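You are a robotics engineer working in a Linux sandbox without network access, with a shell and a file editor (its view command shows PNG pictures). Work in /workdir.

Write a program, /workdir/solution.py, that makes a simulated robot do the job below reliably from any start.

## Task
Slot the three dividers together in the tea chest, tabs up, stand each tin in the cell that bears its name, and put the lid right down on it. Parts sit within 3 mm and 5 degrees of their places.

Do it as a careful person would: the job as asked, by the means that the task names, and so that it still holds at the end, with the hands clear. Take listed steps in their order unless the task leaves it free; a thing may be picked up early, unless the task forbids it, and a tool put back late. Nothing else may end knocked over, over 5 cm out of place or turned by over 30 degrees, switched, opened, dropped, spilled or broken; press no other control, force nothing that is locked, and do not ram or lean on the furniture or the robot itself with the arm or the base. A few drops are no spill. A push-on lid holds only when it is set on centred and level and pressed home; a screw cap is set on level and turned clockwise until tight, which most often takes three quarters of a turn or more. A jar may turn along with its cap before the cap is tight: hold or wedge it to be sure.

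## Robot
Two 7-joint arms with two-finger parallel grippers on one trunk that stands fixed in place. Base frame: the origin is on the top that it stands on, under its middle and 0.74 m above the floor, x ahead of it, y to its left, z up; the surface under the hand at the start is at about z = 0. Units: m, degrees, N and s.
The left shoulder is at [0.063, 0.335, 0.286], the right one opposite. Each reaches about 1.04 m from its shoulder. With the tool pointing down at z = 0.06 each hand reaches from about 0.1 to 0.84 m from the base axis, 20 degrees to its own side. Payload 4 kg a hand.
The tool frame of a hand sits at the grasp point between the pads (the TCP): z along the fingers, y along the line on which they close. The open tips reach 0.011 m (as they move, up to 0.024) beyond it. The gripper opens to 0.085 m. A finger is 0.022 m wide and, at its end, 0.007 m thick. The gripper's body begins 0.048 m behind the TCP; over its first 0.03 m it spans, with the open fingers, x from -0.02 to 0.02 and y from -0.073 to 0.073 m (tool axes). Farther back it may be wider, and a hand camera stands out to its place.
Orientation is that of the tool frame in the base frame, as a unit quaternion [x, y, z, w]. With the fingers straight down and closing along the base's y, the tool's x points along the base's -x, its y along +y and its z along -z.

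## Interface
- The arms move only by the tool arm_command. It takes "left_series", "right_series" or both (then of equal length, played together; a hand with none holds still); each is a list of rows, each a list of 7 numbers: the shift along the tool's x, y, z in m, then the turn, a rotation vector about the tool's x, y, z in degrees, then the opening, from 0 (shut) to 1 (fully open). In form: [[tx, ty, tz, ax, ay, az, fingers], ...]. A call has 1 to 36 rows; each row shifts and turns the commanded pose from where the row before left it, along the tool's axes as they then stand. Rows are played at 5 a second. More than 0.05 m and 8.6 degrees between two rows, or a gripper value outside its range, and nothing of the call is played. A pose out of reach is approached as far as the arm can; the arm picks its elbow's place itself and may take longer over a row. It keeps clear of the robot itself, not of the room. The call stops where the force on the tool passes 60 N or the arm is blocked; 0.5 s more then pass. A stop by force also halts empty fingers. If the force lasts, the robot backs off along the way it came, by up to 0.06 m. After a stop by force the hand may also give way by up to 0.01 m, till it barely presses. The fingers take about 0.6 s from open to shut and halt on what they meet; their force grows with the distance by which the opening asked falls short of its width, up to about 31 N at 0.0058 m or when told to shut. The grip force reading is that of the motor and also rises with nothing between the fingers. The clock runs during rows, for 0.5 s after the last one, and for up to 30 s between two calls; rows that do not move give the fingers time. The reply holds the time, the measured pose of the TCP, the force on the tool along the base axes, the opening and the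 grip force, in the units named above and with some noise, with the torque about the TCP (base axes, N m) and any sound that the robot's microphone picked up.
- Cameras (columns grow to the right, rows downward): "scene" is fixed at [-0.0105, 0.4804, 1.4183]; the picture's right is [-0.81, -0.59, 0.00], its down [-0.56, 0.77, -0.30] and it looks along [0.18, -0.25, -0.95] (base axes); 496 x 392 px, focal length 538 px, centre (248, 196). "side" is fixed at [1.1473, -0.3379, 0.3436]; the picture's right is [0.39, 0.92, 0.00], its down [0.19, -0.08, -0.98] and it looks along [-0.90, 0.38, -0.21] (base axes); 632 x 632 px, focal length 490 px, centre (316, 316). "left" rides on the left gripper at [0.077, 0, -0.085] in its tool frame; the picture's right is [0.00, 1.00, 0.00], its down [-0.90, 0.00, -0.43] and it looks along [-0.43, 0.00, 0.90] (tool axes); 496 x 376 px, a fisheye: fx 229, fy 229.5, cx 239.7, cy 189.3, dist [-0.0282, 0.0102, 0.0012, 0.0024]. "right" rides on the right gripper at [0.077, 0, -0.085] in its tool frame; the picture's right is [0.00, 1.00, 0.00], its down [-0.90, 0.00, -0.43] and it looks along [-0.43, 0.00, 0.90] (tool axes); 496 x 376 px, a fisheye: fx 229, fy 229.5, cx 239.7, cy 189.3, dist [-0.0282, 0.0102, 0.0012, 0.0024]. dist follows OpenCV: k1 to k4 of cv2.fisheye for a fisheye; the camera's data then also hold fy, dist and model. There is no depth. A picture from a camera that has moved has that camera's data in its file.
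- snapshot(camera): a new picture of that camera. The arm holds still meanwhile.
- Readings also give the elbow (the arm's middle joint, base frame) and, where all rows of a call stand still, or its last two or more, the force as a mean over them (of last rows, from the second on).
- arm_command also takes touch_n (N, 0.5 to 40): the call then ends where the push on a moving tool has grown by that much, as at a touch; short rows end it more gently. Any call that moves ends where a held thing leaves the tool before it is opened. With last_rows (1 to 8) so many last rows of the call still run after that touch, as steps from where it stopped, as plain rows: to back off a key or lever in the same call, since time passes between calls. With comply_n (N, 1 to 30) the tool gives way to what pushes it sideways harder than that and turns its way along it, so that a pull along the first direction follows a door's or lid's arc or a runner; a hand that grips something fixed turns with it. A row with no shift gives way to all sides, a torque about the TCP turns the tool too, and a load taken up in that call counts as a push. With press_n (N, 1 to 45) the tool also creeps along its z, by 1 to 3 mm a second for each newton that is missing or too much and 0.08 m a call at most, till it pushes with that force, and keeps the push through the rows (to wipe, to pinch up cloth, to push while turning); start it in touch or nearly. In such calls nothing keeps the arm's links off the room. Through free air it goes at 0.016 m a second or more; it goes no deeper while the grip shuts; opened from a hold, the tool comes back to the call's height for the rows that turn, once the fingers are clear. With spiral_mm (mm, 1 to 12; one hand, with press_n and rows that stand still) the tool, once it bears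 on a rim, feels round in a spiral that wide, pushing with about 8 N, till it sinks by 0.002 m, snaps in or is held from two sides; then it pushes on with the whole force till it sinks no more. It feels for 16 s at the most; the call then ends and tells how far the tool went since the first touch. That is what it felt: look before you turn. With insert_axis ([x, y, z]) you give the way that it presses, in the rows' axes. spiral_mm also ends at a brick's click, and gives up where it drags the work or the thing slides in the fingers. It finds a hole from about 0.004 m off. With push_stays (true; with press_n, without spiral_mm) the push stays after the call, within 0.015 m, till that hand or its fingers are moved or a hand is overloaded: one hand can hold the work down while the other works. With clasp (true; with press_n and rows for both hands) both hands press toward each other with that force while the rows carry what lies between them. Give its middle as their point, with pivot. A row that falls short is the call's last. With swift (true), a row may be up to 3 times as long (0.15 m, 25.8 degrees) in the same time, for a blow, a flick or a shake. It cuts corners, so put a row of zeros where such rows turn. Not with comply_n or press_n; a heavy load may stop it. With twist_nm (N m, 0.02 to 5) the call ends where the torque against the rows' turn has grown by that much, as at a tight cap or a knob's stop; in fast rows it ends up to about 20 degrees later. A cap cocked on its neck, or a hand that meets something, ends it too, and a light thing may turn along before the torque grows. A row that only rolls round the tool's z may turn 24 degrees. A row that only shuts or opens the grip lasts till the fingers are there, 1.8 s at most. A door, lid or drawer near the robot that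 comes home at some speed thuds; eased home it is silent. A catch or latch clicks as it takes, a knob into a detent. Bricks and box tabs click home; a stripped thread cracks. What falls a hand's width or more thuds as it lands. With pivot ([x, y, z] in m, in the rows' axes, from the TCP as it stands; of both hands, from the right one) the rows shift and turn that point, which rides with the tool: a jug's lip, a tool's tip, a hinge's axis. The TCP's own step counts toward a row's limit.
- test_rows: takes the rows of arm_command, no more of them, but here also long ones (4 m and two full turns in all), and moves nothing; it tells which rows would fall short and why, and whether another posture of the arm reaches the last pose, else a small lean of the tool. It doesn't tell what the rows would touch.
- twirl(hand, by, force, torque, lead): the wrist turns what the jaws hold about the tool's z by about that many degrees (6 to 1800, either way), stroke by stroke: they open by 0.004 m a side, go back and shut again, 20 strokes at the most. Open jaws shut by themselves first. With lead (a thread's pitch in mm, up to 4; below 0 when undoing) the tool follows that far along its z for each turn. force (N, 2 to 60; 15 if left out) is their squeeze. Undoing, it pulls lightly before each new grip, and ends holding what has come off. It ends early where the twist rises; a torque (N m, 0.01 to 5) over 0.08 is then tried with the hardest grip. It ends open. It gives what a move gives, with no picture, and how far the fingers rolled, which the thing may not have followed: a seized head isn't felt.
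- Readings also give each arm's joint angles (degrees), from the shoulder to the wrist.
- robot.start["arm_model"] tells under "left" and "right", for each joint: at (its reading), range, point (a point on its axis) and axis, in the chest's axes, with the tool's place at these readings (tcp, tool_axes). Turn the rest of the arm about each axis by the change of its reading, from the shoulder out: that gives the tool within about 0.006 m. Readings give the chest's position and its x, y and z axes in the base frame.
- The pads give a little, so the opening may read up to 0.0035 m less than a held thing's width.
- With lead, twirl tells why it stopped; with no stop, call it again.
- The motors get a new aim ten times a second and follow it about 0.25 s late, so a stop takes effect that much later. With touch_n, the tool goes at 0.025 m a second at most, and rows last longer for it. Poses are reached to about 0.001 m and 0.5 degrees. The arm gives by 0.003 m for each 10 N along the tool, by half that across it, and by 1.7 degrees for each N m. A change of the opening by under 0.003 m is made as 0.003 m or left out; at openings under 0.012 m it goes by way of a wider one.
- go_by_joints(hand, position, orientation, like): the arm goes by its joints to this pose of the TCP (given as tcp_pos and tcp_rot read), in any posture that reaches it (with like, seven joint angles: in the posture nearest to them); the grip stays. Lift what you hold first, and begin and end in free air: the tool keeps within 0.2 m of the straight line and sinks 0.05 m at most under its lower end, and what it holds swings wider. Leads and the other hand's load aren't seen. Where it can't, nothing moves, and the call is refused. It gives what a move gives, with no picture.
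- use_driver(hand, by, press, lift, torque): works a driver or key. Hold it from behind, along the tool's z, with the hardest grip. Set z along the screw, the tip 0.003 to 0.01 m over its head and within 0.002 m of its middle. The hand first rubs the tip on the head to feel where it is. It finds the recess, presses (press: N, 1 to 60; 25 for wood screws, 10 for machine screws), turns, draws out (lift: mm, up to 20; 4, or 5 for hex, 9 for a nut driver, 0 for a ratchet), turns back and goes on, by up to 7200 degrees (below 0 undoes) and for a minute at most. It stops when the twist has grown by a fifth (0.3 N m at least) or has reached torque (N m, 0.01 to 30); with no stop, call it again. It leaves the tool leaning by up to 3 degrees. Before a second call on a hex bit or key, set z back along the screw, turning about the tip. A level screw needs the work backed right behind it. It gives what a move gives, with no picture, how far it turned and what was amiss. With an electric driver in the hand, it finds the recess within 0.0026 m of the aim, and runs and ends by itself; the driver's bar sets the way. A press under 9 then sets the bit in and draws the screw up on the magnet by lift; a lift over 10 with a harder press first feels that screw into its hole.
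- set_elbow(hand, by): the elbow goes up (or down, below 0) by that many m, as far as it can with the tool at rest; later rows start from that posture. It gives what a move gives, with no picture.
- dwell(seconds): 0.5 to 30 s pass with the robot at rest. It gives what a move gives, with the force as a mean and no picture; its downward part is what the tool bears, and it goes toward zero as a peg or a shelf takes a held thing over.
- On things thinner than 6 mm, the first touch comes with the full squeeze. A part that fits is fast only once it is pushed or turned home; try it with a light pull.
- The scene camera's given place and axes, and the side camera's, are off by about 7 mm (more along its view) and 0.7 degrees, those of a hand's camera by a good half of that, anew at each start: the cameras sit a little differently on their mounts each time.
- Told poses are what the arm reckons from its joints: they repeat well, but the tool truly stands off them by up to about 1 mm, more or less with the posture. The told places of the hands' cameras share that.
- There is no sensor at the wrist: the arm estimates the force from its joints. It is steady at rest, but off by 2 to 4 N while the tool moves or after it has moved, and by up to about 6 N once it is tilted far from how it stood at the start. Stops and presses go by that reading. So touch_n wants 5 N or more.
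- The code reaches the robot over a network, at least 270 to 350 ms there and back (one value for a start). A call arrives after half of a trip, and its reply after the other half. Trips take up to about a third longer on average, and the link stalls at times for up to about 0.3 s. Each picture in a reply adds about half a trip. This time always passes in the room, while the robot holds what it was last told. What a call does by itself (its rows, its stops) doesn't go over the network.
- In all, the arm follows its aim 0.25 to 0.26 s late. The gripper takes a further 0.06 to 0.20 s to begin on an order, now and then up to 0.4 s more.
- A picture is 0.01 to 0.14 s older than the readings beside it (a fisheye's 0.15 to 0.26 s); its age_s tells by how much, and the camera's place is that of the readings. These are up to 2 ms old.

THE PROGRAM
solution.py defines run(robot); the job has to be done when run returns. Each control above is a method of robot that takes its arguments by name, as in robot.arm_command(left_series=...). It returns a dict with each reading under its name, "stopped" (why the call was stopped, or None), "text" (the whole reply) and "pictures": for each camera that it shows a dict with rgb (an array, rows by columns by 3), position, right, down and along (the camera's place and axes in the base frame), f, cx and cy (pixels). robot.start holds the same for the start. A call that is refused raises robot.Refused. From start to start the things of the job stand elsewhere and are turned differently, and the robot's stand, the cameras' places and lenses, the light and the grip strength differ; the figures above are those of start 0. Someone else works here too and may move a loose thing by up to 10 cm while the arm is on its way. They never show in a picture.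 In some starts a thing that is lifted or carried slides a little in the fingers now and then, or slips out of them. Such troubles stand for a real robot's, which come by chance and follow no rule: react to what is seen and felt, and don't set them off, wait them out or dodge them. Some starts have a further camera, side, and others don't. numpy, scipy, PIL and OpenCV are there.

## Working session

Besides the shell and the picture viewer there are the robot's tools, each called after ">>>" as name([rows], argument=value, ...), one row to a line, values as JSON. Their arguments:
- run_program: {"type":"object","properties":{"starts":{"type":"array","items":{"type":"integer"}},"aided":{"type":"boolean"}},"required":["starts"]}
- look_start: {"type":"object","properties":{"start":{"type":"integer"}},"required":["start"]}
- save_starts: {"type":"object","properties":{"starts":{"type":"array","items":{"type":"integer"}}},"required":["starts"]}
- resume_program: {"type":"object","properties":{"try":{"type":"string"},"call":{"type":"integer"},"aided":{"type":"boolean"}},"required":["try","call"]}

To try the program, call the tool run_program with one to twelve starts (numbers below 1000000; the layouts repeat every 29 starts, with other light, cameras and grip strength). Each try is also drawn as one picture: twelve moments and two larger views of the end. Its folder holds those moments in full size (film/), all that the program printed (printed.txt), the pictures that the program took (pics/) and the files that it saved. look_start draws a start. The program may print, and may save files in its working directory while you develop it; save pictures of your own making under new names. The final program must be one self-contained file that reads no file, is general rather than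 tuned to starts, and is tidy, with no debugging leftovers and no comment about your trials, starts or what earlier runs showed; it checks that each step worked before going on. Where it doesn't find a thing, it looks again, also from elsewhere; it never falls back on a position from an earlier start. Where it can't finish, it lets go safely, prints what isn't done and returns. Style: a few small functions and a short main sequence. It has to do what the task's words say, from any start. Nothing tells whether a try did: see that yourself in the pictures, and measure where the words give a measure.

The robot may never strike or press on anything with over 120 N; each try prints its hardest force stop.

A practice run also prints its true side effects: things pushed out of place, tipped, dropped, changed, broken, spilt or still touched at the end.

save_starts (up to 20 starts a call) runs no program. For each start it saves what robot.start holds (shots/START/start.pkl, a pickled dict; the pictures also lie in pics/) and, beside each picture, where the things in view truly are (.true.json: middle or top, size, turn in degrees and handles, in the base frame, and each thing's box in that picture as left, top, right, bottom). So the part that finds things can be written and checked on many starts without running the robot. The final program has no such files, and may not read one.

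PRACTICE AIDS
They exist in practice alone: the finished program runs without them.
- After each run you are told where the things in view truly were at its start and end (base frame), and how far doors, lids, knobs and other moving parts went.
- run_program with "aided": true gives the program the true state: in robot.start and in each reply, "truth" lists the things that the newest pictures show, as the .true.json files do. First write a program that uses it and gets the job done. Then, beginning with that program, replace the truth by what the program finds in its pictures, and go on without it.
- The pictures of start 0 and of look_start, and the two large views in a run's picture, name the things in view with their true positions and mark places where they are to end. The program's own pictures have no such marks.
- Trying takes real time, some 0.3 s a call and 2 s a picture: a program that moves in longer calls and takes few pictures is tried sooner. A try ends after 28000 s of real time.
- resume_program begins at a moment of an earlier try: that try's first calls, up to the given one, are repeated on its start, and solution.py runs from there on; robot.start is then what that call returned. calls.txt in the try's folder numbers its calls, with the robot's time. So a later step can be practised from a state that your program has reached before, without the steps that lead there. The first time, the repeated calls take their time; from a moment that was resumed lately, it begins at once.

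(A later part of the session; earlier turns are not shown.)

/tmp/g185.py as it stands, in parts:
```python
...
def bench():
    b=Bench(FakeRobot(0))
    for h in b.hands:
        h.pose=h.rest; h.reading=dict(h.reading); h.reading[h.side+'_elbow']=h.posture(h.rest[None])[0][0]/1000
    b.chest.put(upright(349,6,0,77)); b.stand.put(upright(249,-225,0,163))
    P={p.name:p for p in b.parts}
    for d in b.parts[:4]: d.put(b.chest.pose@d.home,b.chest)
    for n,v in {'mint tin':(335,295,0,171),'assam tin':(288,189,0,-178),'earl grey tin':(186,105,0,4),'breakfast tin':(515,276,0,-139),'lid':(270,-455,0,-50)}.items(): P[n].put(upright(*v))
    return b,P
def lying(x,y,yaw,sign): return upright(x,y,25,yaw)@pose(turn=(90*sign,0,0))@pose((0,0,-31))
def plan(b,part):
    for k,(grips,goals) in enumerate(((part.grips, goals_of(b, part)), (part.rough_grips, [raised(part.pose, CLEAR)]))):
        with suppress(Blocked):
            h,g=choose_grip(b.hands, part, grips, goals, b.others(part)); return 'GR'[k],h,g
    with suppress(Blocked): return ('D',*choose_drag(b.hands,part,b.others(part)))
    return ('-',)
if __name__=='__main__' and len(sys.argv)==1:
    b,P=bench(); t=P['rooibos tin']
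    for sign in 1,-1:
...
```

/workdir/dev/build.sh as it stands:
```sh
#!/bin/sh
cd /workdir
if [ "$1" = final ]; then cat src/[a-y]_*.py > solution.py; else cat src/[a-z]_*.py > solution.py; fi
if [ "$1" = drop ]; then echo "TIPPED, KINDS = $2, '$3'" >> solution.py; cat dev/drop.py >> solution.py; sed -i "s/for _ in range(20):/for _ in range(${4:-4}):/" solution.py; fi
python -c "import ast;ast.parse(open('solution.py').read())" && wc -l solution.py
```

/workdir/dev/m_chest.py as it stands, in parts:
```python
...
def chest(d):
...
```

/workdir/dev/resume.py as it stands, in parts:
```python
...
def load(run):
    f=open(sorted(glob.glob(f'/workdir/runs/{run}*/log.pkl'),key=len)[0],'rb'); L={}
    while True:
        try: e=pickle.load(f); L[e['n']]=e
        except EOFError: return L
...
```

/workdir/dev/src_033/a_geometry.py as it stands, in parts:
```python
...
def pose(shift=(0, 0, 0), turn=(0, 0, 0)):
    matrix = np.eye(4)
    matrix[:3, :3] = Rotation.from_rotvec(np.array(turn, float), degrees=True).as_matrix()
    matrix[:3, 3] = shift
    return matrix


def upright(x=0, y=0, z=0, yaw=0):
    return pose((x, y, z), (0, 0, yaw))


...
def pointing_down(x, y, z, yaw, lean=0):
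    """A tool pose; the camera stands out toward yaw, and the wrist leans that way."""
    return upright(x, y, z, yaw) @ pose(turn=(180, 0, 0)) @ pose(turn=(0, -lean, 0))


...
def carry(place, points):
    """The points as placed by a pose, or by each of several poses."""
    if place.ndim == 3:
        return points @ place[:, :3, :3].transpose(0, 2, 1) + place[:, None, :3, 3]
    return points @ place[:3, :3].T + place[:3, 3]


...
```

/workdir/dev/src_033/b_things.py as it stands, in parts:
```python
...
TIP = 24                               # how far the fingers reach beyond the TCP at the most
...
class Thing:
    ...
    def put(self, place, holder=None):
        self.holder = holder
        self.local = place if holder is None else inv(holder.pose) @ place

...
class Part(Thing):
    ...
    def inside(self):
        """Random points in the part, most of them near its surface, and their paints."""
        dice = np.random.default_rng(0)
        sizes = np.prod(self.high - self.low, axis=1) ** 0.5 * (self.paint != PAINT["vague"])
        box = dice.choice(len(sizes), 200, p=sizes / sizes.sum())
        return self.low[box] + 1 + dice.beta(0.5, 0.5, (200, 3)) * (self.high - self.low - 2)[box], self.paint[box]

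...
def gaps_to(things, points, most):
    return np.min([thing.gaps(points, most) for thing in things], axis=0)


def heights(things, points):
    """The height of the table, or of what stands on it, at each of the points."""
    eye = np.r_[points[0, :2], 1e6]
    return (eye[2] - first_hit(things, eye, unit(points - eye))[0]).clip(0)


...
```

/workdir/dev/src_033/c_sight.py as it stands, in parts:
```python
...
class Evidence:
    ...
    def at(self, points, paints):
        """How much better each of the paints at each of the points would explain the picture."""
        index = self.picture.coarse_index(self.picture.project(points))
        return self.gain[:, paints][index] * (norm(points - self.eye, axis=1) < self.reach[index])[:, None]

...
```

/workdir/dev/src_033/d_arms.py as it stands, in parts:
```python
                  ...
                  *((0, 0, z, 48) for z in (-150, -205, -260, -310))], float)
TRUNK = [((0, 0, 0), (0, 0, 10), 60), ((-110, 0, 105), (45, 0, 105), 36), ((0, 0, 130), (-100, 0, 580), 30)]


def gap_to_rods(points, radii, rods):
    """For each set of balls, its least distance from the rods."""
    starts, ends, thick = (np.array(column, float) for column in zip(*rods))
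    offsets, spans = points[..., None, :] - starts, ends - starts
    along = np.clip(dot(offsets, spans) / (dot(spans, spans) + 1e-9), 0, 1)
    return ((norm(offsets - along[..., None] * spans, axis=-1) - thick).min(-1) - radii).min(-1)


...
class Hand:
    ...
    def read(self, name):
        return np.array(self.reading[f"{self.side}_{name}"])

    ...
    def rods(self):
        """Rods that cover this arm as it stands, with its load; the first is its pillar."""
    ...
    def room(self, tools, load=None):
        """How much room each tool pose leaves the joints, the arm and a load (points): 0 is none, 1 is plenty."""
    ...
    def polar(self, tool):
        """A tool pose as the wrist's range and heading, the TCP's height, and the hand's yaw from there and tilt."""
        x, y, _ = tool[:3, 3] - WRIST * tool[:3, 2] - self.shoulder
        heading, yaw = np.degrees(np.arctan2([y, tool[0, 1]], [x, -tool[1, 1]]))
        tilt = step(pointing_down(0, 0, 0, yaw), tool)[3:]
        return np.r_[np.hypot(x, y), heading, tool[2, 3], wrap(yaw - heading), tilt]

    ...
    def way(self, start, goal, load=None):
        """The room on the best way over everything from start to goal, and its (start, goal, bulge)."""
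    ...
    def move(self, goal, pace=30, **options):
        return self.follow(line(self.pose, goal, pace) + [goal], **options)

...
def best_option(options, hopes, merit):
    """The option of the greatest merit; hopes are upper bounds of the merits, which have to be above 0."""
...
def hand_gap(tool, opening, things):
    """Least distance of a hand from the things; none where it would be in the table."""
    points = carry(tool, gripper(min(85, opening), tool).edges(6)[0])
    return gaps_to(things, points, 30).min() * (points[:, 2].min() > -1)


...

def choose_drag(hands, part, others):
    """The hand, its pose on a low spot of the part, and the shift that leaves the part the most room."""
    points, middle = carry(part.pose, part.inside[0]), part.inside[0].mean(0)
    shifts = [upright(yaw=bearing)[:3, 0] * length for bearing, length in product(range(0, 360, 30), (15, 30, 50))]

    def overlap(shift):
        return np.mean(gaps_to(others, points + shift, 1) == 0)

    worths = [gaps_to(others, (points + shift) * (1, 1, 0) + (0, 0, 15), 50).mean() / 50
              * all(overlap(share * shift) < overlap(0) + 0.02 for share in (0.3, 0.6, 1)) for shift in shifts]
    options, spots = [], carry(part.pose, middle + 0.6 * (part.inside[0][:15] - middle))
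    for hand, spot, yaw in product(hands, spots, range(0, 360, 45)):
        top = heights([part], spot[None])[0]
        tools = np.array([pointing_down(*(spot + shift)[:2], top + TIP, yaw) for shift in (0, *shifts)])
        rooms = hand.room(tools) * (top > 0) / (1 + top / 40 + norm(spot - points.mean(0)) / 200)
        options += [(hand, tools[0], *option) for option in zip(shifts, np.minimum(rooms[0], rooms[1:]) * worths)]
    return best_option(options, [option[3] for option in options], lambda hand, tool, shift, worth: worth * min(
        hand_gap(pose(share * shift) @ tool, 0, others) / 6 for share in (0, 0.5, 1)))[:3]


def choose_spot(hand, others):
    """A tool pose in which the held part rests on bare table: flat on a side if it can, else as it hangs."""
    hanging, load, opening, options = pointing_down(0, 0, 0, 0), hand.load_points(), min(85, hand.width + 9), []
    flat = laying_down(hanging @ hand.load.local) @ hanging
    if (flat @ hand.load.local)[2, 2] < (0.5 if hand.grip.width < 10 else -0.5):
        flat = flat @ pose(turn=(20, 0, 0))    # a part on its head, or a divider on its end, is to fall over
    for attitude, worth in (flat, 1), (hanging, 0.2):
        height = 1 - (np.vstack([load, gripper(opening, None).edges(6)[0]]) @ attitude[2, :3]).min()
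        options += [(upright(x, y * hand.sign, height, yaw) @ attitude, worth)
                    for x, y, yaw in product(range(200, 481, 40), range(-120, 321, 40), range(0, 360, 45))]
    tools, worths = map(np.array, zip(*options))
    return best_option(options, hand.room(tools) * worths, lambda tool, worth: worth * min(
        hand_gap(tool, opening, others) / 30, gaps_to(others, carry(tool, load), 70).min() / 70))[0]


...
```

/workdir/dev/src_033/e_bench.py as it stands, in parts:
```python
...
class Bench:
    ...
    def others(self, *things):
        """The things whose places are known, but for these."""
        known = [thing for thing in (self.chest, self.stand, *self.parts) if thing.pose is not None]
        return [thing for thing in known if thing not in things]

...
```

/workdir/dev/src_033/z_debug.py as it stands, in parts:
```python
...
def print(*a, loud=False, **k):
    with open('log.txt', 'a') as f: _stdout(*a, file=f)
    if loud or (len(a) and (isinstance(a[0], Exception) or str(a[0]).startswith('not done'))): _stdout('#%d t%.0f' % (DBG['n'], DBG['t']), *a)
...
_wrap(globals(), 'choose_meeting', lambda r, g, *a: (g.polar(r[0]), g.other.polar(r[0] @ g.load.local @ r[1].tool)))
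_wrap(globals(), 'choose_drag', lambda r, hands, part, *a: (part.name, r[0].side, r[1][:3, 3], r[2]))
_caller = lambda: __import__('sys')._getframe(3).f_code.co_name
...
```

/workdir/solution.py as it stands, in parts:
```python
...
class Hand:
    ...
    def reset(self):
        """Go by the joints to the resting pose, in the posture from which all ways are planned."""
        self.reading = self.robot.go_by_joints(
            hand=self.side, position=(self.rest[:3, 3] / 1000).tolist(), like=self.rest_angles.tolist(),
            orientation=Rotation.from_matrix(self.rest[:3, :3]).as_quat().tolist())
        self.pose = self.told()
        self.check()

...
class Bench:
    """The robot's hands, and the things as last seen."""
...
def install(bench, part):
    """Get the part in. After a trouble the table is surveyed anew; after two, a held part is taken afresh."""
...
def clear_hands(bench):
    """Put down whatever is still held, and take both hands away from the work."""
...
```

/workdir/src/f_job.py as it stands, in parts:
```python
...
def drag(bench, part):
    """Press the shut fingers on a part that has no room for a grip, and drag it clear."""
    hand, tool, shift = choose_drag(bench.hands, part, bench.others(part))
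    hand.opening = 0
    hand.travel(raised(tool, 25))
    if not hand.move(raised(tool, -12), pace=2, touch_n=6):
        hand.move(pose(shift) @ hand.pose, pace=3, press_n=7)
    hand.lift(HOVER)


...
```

View /workdir/pics/m.png

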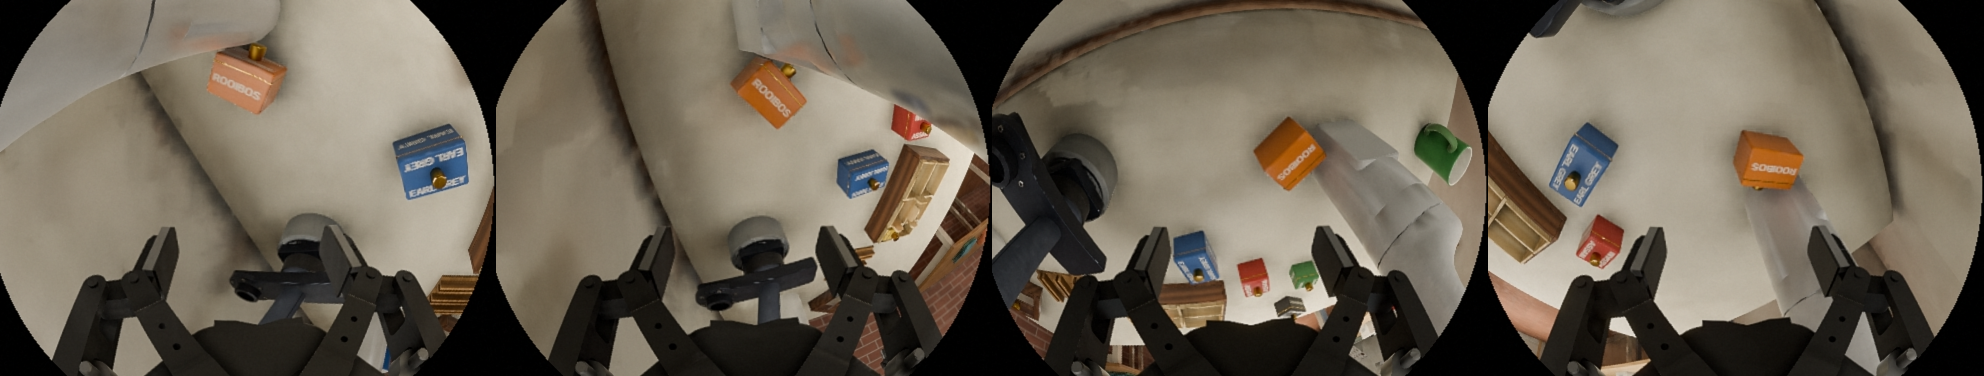

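```bash
cd /workdir && python - <<'EOF'
p='src/d_arms.py'; s=open(p).read()
a=s.index('def choose_drag('); b=s.index('def choose_spot(')
new='''def drag_shifts(hands, part, others):
    """The shifts by which a part can be dragged, as poses, and how much room each leaves around it."""
    points, shifts = carry(part.pose, part.inside[0]), {}
    fixed = [TABLE_EDGE, *TRUNK, *(hand.rods()[0] for hand in hands)]

    def overlap(shift):
        return np.mean(gaps_to(others, points + shift, 1) == 0)

    for bearing, length in product(range(0, 360, 30), (15, 30, 50)):
        shift = upright(yaw=bearing)[:3, 0] * length
        free = all(overlap(share * shift) < overlap(0) + 0.02 for share in (0.3, 0.6, 1))
        apart = gaps_to(others, (points + shift) * (1, 1, 0) + (0, 0, 15), 50).mean() / 50
        shifts[tuple(shift)] = free * apart * np.clip(gap_to_rods(points + shift, 0, fixed) / 100, 0, 1)
    return np.array([pose(shift) for shift in shifts]), np.array(list(shifts.values()))


def choose_drag(hands, part, others):
    """The hand, its pose on a low spot of the part, and the shift that leaves the part the most room."""
    (shifts, worths), middle, options = drag_shifts(hands, part, others), part.inside[0].mean(0), []
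    for spot in carry(part.pose, middle + 0.6 * (part.inside[0][:15] - middle)):
        top = heights([part], spot[None])[0]
        hold = (top > 0) / (1 + top / 40 + norm(spot - carry(part.pose, middle)) / 200)
        for hand, yaw, lean in product(hands, range(0, 360, 30), (0, 20, -20, 35, -35)):
            tool = pointing_down(*spot[:2], top, yaw, lean) @ pose((-11 * np.sign(lean), 0, -TIP))
            rooms = hand.room(np.array([tool, *shifts @ tool])).clip(0) * hold / (1 + abs(lean) / 15)
            options += [(hand, tool, *option) for option in zip(shifts, np.minimum(rooms[0], rooms[1:]) * worths)]

    def merit(hand, tool, shift, worth):
        gap = min(hand_gap(pose(share * shift[:3, 3]) @ tool, 0, others) for share in (0, 0.5, 1))
        return worth * gap / 6 * (gap > 0 and hand.way(hand.pose, tool)[0] > 0)

    return best_option(options, [option[3] for option in options], merit)[:3]


'''
s=s[:a]+new+s[b:]
old='''TRUNK = [((0, 0, 0), (0, 0, 10), 60), ((-110, 0, 105), (45, 0, 105), 36), ((0, 0, 130), (-100, 0, 580), 30)]
'''
assert s.count(old)==1
s=s.replace(old,old+'TABLE_EDGE = (-100, -800, 0), (-100, 800, 0), 0    # behind the trunk, as a rod\n')
open(p,'w').write(s)
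p='src/f_job.py'; s=open(p).read()
old='hand.move(pose(shift) @ hand.pose, pace=3, press_n=7)'; assert s.count(old)==1
open(p,'w').write(s.replace(old,'hand.move(shift @ hand.pose, pace=3, press_n=7)'))
p='src/z_debug.py'; s=open(p).read()
open(p,'w').write(s.replace("(part.name, r[0].side, r[1][:3, 3], r[2])","(part.name, r[0].side, r[0].polar(r[1]), r[1][:3, 3], r[2][:3, 3])"))
EOF
nproc; cat > /tmp/h185.py <<'EOF'
import sys; sys.argv.append('x')
exec(open('/tmp/g185.py').read())
from multiprocessing import Pool
def one(a):
    name,place=a; b,P=bench(); t=P[name]
    if t.kind=='divider':
        for p in b.parts[3:4]: p.put(None)
    t.put(place); out=[]; t0=time.time()
    if gaps_to(b.others(t),carry(t.pose,t.inside[0]),5).min()<2 or gap_to_rods(carry(t.pose,t.inside[0]),0,TRUNK+[h.rods()[0] for h in b.hands])<-6: return None
    for _ in range(5):
        r=plan(b,t)
        if r[0]!='D': out.append(r[0]); break
        out.append('D%s%d(%d,%d)'%(r[1].side[0],round(np.degrees(np.arccos(-r[2][2,2].clip(-1,1)))),*r[3][:2,3])); t.put(r[3]@t.pose)
    return name,np.round(carry(place,t.inside[0]).mean(0)[:2]),' '.join(out),round(time.time()-t0)
dice=np.random.default_rng(1); jobs=[('rooibos tin',lying(40,257,128,1)),('rooibos tin',lying(40,257,128,-1))]
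for i in range(44):
    c=[(63,335),(63,-335),(0,0)][i%3]; a=dice.uniform(-130,130); xy=np.array(c)+upright(yaw=a)[:2,0]*dice.uniform(70,130)
    if i%4==3: jobs.append((['long divider','twin tab divider'][i//4%2],upright(*xy,2.5,dice.uniform(0,360))@pose(turn=(90,0,0))@pose((0,0,-20))))
    else: jobs.append((['rooibos tin','mint tin','earl grey tin'][i%4],lying(*xy,dice.uniform(0,360),1)))
with Pool(8) as p:
    for r in p.imap(one,jobs):
        if r: print(*r,flush=True)
EOF
time OMP_NUM_THREADS=1 timeout 200 python /tmp/h185.py
```

```text
2
rooibos tin [ 39. 257.] Dl35(-25,-43) R 19
rooibos tin [190. 343.] R 1
mint tin [  23. -255.] Dl35(-50,0) Dl20(25,43) R 30
earl grey tin [ 7. 92.] R 1
long divider [  5. 245.] Dr20(43,-25) R 18
mint tin [ 76. -16.] - 17
earl grey tin [ 84. 250.] Dr20(0,-50) R 19
rooibos tin [-58.  97.] Dl0(7,12) Dl0(12,7) R 33
mint tin [106. 267.] Dr20(43,-25) Dr20(43,-25) R 33
earl grey tin [ 140. -331.] Dl20(50,0) Dl20(7,12) R 33
long divider [25. 99.] R 2
rooibos tin [ 11. 246.] R 1
mint tin [  19. -435.] Dr35(0,-50) R 13
earl grey tin [80. 35.] Dr35(43,24) R 16
twin tab divider [153. 335.] Dr20(50,0) R 15
rooibos tin [  60. -455.] R 1
mint tin [21. 78.] R 1
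long divider [  61. -208.] Dl20(25,43) R 15
mint tin [128. 437.] Dl20(25,43) R 14
earl grey tin [  95. -440.] Dr20(0,-50) R 14
rooibos tin [ 42. 427.] Dl35(-24,43) R 14
mint tin [   2. -428.] Dr35(0,-50) R 14
earl grey tin [ 12. 121.] R 1
long divider [114. 222.] Dr0(50,0) R 14
mint tin [  5. -92.] Dl0(0,-50) R 15
earl grey tin [113. 396.] Dl35(25,43) R 14
twin tab divider [  11. -391.] - 14
rooibos tin [ -25. -105.] R 1
mint tin [120. 429.] Dl35(25,43) R 12
earl grey tin [  55. -228.] Dl20(25,43) R 13
long divider [ 81. -75.] Dl0(43,-25) R 12
rooibos tin [  9. 402.] Dl35(-24,43) Dl20(25,43) Dl20(43,24) Dl20(15,0) Dl20(15,0) 24
mint tin [  32. -416.] Dr35(0,-50) Dr20(0,-50) R 15
twin tab divider [165. 308.] R 1
mint tin [ 79. -55.] Dl0(25,-43) R 10
real	1m17.093s
user	2m21.523s
sys	0m1.357s
```

```bash
cd /workdir && sed -n 150,162p runs/035_start185/calls.txt && sh dev/build.sh && python - <<'EOF'
import pickle,numpy as np
M=pickle.load(open('/workdir/shots/0/start.pkl','rb'))['arm_model']
M={s:{'point':[list(map(float,M[s]['point'][0]))]} for s in ('left','right')}
open('/workdir/solution.py','a').write(f'''
def _run(robot):
    robot.start = dict(robot.start, arm_model={M!r})
    bench = Bench(robot)
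    for hand in bench.hands: hand.reset()
    P = {{p.name: p for p in bench.parts}}
    for p in bench.parts[:4]: p.holder, p.local = bench.chest, p.home
    P['rooibos tin'].lost_at = upright(45, 193, 60)
    print('installed', install(bench, P['rooibos tin']), loud=True)
    clear_hands(bench)
''')
EOF
```

```text
150 522.8 s snapshot
151 531.6 s arm_command
152 533.8 s arm_command
153 534.2 s snapshot
154 537.4 s arm_command
155 537.9 s snapshot
156 563.3 s arm_command
157 566.6 s arm_command
158 567.0 s snapshot
159 571.5 s arm_command
160 571.9 s snapshot
161 575.4 s arm_command
162 575.8 s snapshot
1699 solution.py
```

>>> resume_program(try="035_start185", call=156, aided=true)

```text
start 185: the program ran to its end; ended at 1194 s after 164 calls; force stops 0; side effects: none; picture: runs/036_start185/film.png
truly, at the start (base frame, m): tea chest middle [0.349, 0.006, 0.027], turned 77.0 degrees; mint tin middle [0.335, 0.295, 0.031], turned 171.0 degrees; assam tin middle [0.288, 0.189, 0.031], turned -178.0 degrees; earl grey tin middle [0.186, 0.105, 0.031], turned 4.0 degrees; lemon tin middle [0.371, 0.19, 0.031], turned 98.0 degrees; rooibos tin middle [0.045, 0.193, 0.031], turned -161.0 degrees; breakfast tin middle [0.515, 0.276, 0.031], turned -139.0 degrees; twin tab divider middle [0.248, -0.229, 0.035], turned 163.0 degrees; long divider middle [0.261, -0.186, 0.035], turned 163.0 degrees; middle tab divider middle [0.235, -0.272, 0.035], turned 163.0 degrees; tea chest lid middle [0.27, -0.455, 0.028], turned -50.0 degrees; divider stand middle [0.248, -0.229, 0.011], turned 73.0 degrees
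truly, at the end (base frame, m): tea chest middle [0.349, 0.006, 0.027], turned 77.0 degrees; mint tin middle [0.335, 0.295, 0.031], turned 171.0 degrees; assam tin middle [0.288, 0.189, 0.031], turned -178.0 degrees; earl grey tin middle [0.186, 0.105, 0.031], turned 4.0 degrees; lemon tin middle [0.302, -0.064, 0.041], turned 78.0 degrees; rooibos tin middle [0.314, -0.008, 0.041], turned 76.0 degrees; breakfast tin middle [0.515, 0.276, 0.031], turned -139.0 degrees; twin tab divider middle [0.336, -0.05, 0.039], turned 167.0 degrees; long divider middle [0.348, 0.006, 0.039], turned 77.0 degrees; middle tab divider middle [0.352, 0.021, 0.039], turned -13.0 degrees; tea chest lid middle [0.27, -0.455, 0.028], turned -50.0 degrees; mug middle [0.06, -0.55, 0.048], turned -140.0 degrees; mug middle [0.06, 0.55, 0.048], turned -140.0 degrees; divider stand middle [0.249, -0.225, 0.011], turned 73.0 degrees
#49 t755 the rooibos tin had to be dragged clear
#65 t834 the rooibos tin had to be dragged clear
#102 t979 the rooibos tin is not seen in the hand
#111 t1006 the rooibos tin slipped out of the fingers
#161 t1181 installed True
```

```bash
cd /workdir && sh dev/build.sh final; grep -n -E 'choose_|locate|press_n|TROUBLE|done|!!|measure_load' runs/036_start185/log.txt | cut -c1-270 | head -70
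```

```text
1616 solution.py
56:    locate rooibos tin [2.12 0.79] spot [ 45. 193.  60.] centre [ 39.07 257.71  25.  ] up [ 0.79  0.61 -0.  ] x [ 0.61 -0.79  0.  ] true [ 40. 257.] z0 yaw 128.0 tilt 90 (15.5s)
59:   TROUBLE in choose_grip there is no room for the hands
60:   TROUBLE in choose_grip there is no room for the hands
61:    choose_drag rooibos tin left [262.62 -74.42  75.97  14.42   0.   -35.     0.  ] [ 41.78 230.77  75.97] [-25.  -43.3   0. ] (3.0s)
63:#47 t748 L arm 22 [ 41.6 231.8  75.8] F [-0.1, 0.2, 0.9] w0.0 q [ 49  38 -33 140  10  41 -32] {'touch_n': 6} !! stopped in row 16 (left hand): the force on the tool changed by as much as was asked; the commanded pose now lies on the row's line, as far along as the to
64:#48 t752 L arm 20 [ 16.6 190.1  75.9] F [1.8, 0.2, 10.1] w0.0 q [ 55  40 -35 134   7  44 -36] {'press_n': 7} 
66:    drag done (3.1s)
67:   TROUBLE in pick_up the rooibos tin had to be dragged clear
78:    locate rooibos tin [2.3 0.8] spot [ 14.6  238.67  25.  ] centre [ 15.34 217.98  24.93] up [ 0.83  0.56 -0.  ] x [-0.56  0.83  0.  ] true [ 16. 217.] z0 yaw 124.0 tilt 90 (16.4s)
82:   TROUBLE in choose_grip there is no room for the hands
83:   TROUBLE in choose_grip there is no room for the hands
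84:    choose_drag rooibos tin right [ 452.65   87.52   76.24 -147.52    0.    -20.      0.  ] [ 26.63 213.9   76.24] [ 25.  -43.3   0. ] (4.5s)
86:#63 t826 R arm 22 [ 26.3 213.   75.8] F [-0.7, 1.4, 1.5] w0.0 q [  82   39   -9  104  -14   21 -135] {'touch_n': 6} !! stopped in row 17 (right hand): the force on the tool changed by as much as was asked; the commanded pose now lies on the row's line, as far along a
87:#64 t831 R arm 20 [ 50.6 175.8  75.6] F [-1.4, 3.6, 9.3] w0.0 q [  75   36  -13  112  -15   16 -130] {'press_n': 7} 
89:    drag done (4.5s)
90:   TROUBLE in pick_up the rooibos tin had to be dragged clear
103:    locate rooibos tin [2.2 0.9] spot [-10.33 200.62  24.93] centre [ 39.8  175.71  25.  ] up [0.83 0.56 0.  ] x [ 0.56 -0.83 -0.  ] true [ 41. 175.] z0 yaw 124.0 tilt 90 (21.5s)
106:   TROUBLE in choose_grip there is no room for the hands
107:    choose_grip rooibos tin right 62 [500.45  93.36  37.22 120.39   0.     0.    -0.  ] (0.1s)
116:    pick_up done (23.1s)
119:    choose_meeting [ 355.31   13.73  230.   -123.73    0.    -45.     -0.  ] [526.57 -13.57 260.6   -6.07 -45.12  -0.56   0.23] (10.7s)
124:    measure_load rooibos tin 0.50 in hand [ 2.99  0.26  4.06  0.01 -9.42 -0.38] true [487. -20.] z182 yaw 160.0 tilt 55 (0.5s)
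133:    hand_over done (11.4s)
140:    measure_load rooibos tin 0.39 in hand [-2.65 -4.1  -1.37 -0.3   2.6  -0.24] true [308.  -5.] z90 yaw -103.0 tilt 2 (0.6s)
141:   TROUBLE in set_in the rooibos tin is not seen in the hand
151:#111 t1006 L arm 15 [403.  497.7 174.9] F [0.5, 0.1, 0.3] w0.0 q [-14  19  16 111  -7  51   9]  !! heard: thud stopped in row 14 (left hand): the held thing left the tool; the commanded pose is now the measured one
185:    locate rooibos tin [1.93 0.87] spot [402.61 494.52 100.66] centre [426.15 434.83  31.  ] up [ 0. -0.  1.] x [-1.    0.01  0.  ] true [427. 434.] z0 yaw 180.0 tilt 0 (19.7s)
187:    choose_grip rooibos tin left 16 [380.86  15.98  72.    13.26   0.    -0.     0.  ] (5.3s)
195:    pick_up done (25.7s)
202:    measure_load rooibos tin 0.63 in hand [-1.33  0.18  0.77 -0.22  0.05  1.47] true [315.  -6.] z90 yaw 77.0 tilt 1 (0.7s)
204:#149 t1157 L arm 18 [312.9  -5.9  82.7] F [0.9, -0.6, -0.1] w16.0 q [ 36  36 -25 109  23  41   0] {'touch_n': 6} !! stopped in row 12 (left hand): the force on the tool changed by as much as was asked; the commanded pose now lies on the row's line, as far along as t
206:    set_in done (2.9s)
212:    leave done (1.7s)
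218:#158 t1177 L arm 18 [313.4  -7.8  83. ] F [0.7, 0.6, 1.9] w16.0 q [ 36  36 -25 108  22  41   0] {'touch_n': 6} !! stopped in row 12 (left hand): the force on the tool changed by as much as was asked; the commanded pose now lies on the row's line, as far along as the
224:    leave done (1.7s)
225:    centre done (1.7s)
```

```bash
cd /workdir && python dev/lint.py; cat > /tmp/i185.py <<'EOF'
import sys; sys.argv.append('x')
exec(open('/tmp/g185.py').read())
s=open('/workdir/dev/src_033/d_arms.py').read(); exec(s[s.index('def choose_drag('):s.index('def choose_spot(')].replace('choose_drag','old_drag'))
from multiprocessing import Pool
def one(a):
    name,rel=a; b,P=bench(); t=P[name]; t.put(b.chest.pose@rel); out=[]
    for f in old_drag,choose_drag:
        t0=time.process_time()
        try:
            h,tool,sh=f(b.hands,t,b.others(t)); sh=sh if sh.ndim==1 else sh[:3,3]
            out.append('%s lean%d at(%d,%d) by(%d,%d)'%(h.side[0],round(np.degrees(np.arccos(-tool[2,2].clip(-1,1)))),*tool[:2,3],*sh[:2]))
        except Blocked: out.append('none')
        out[-1]+=' %.0fs'%(time.process_time()-t0)
    return name,' | '.join(out)
flat=lambda x,y,yaw,z=2.5: upright(x,y,z,yaw)@pose(turn=(90,0,0))@pose((0,0,-20))
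jobs=[('long divider',flat(0,-110,0)),('middle tab divider',flat(0,92,180)),('middle tab divider',flat(-135,0,-90)),('middle tab divider',flat(0,-30,0,70)),
      ('rooibos tin',lying(0,-102,0,1)),('rooibos tin',lying(143,0,0,1)),('rooibos tin',upright(59,-30,54)@pose(turn=(90,0,0))@pose((0,25,-31))),('lid',upright(0,-142,0,0))]
with Pool(2) as p:
    for r in p.imap(one,jobs): print(*r,flush=True)
EOF
OMP_NUM_THREADS=1 timeout 80 python /tmp/i185.py; diff dev/src_033/d_arms.py src/d_arms.py | grep '^>' | awk 'length>122'
```

```text
unused run
long outline 28
long fit 33
long likely_places 29
long likely_poses 31
long install 28
1617 lines 161 functions
long divider l lean0 at(461,-33) by(30,0) 1s | l lean0 at(461,-33) by(30,0) 5s
middle tab divider l lean0 at(246,24) by(-43,-25) 1s | l lean0 at(246,24) by(-43,-25) 4s
middle tab divider l lean0 at(321,-138) by(43,-25) 1s | l lean0 at(321,-138) by(43,-25) 4s
middle tab divider l lean0 at(378,-3) by(50,0) 1s | l lean0 at(378,-3) by(50,0) 4s
rooibos tin l lean0 at(465,-16) by(50,0) 1s | l lean0 at(465,-16) by(50,0) 4s
rooibos tin l lean0 at(397,146) by(25,43) 2s | l lean0 at(397,146) by(25,43) 4s
rooibos tin l lean0 at(408,57) by(50,0) 1s | l lean0 at(408,57) by(50,0) 5s
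lid l lean0 at(472,-14) by(50,0) 1s | l lean0 at(472,-14) by(50,0) 4s
```

```bash
cd /workdir && sh dev/build.sh final && cp -r src dev/src_037 && cp solution.py /tmp/final_037.py && md5sum solution.py && grep -c DEBUG solution.py
```

```text
1616 solution.py
0d811d32e83025d5305a10c9d4d568a9  solution.py
0
```

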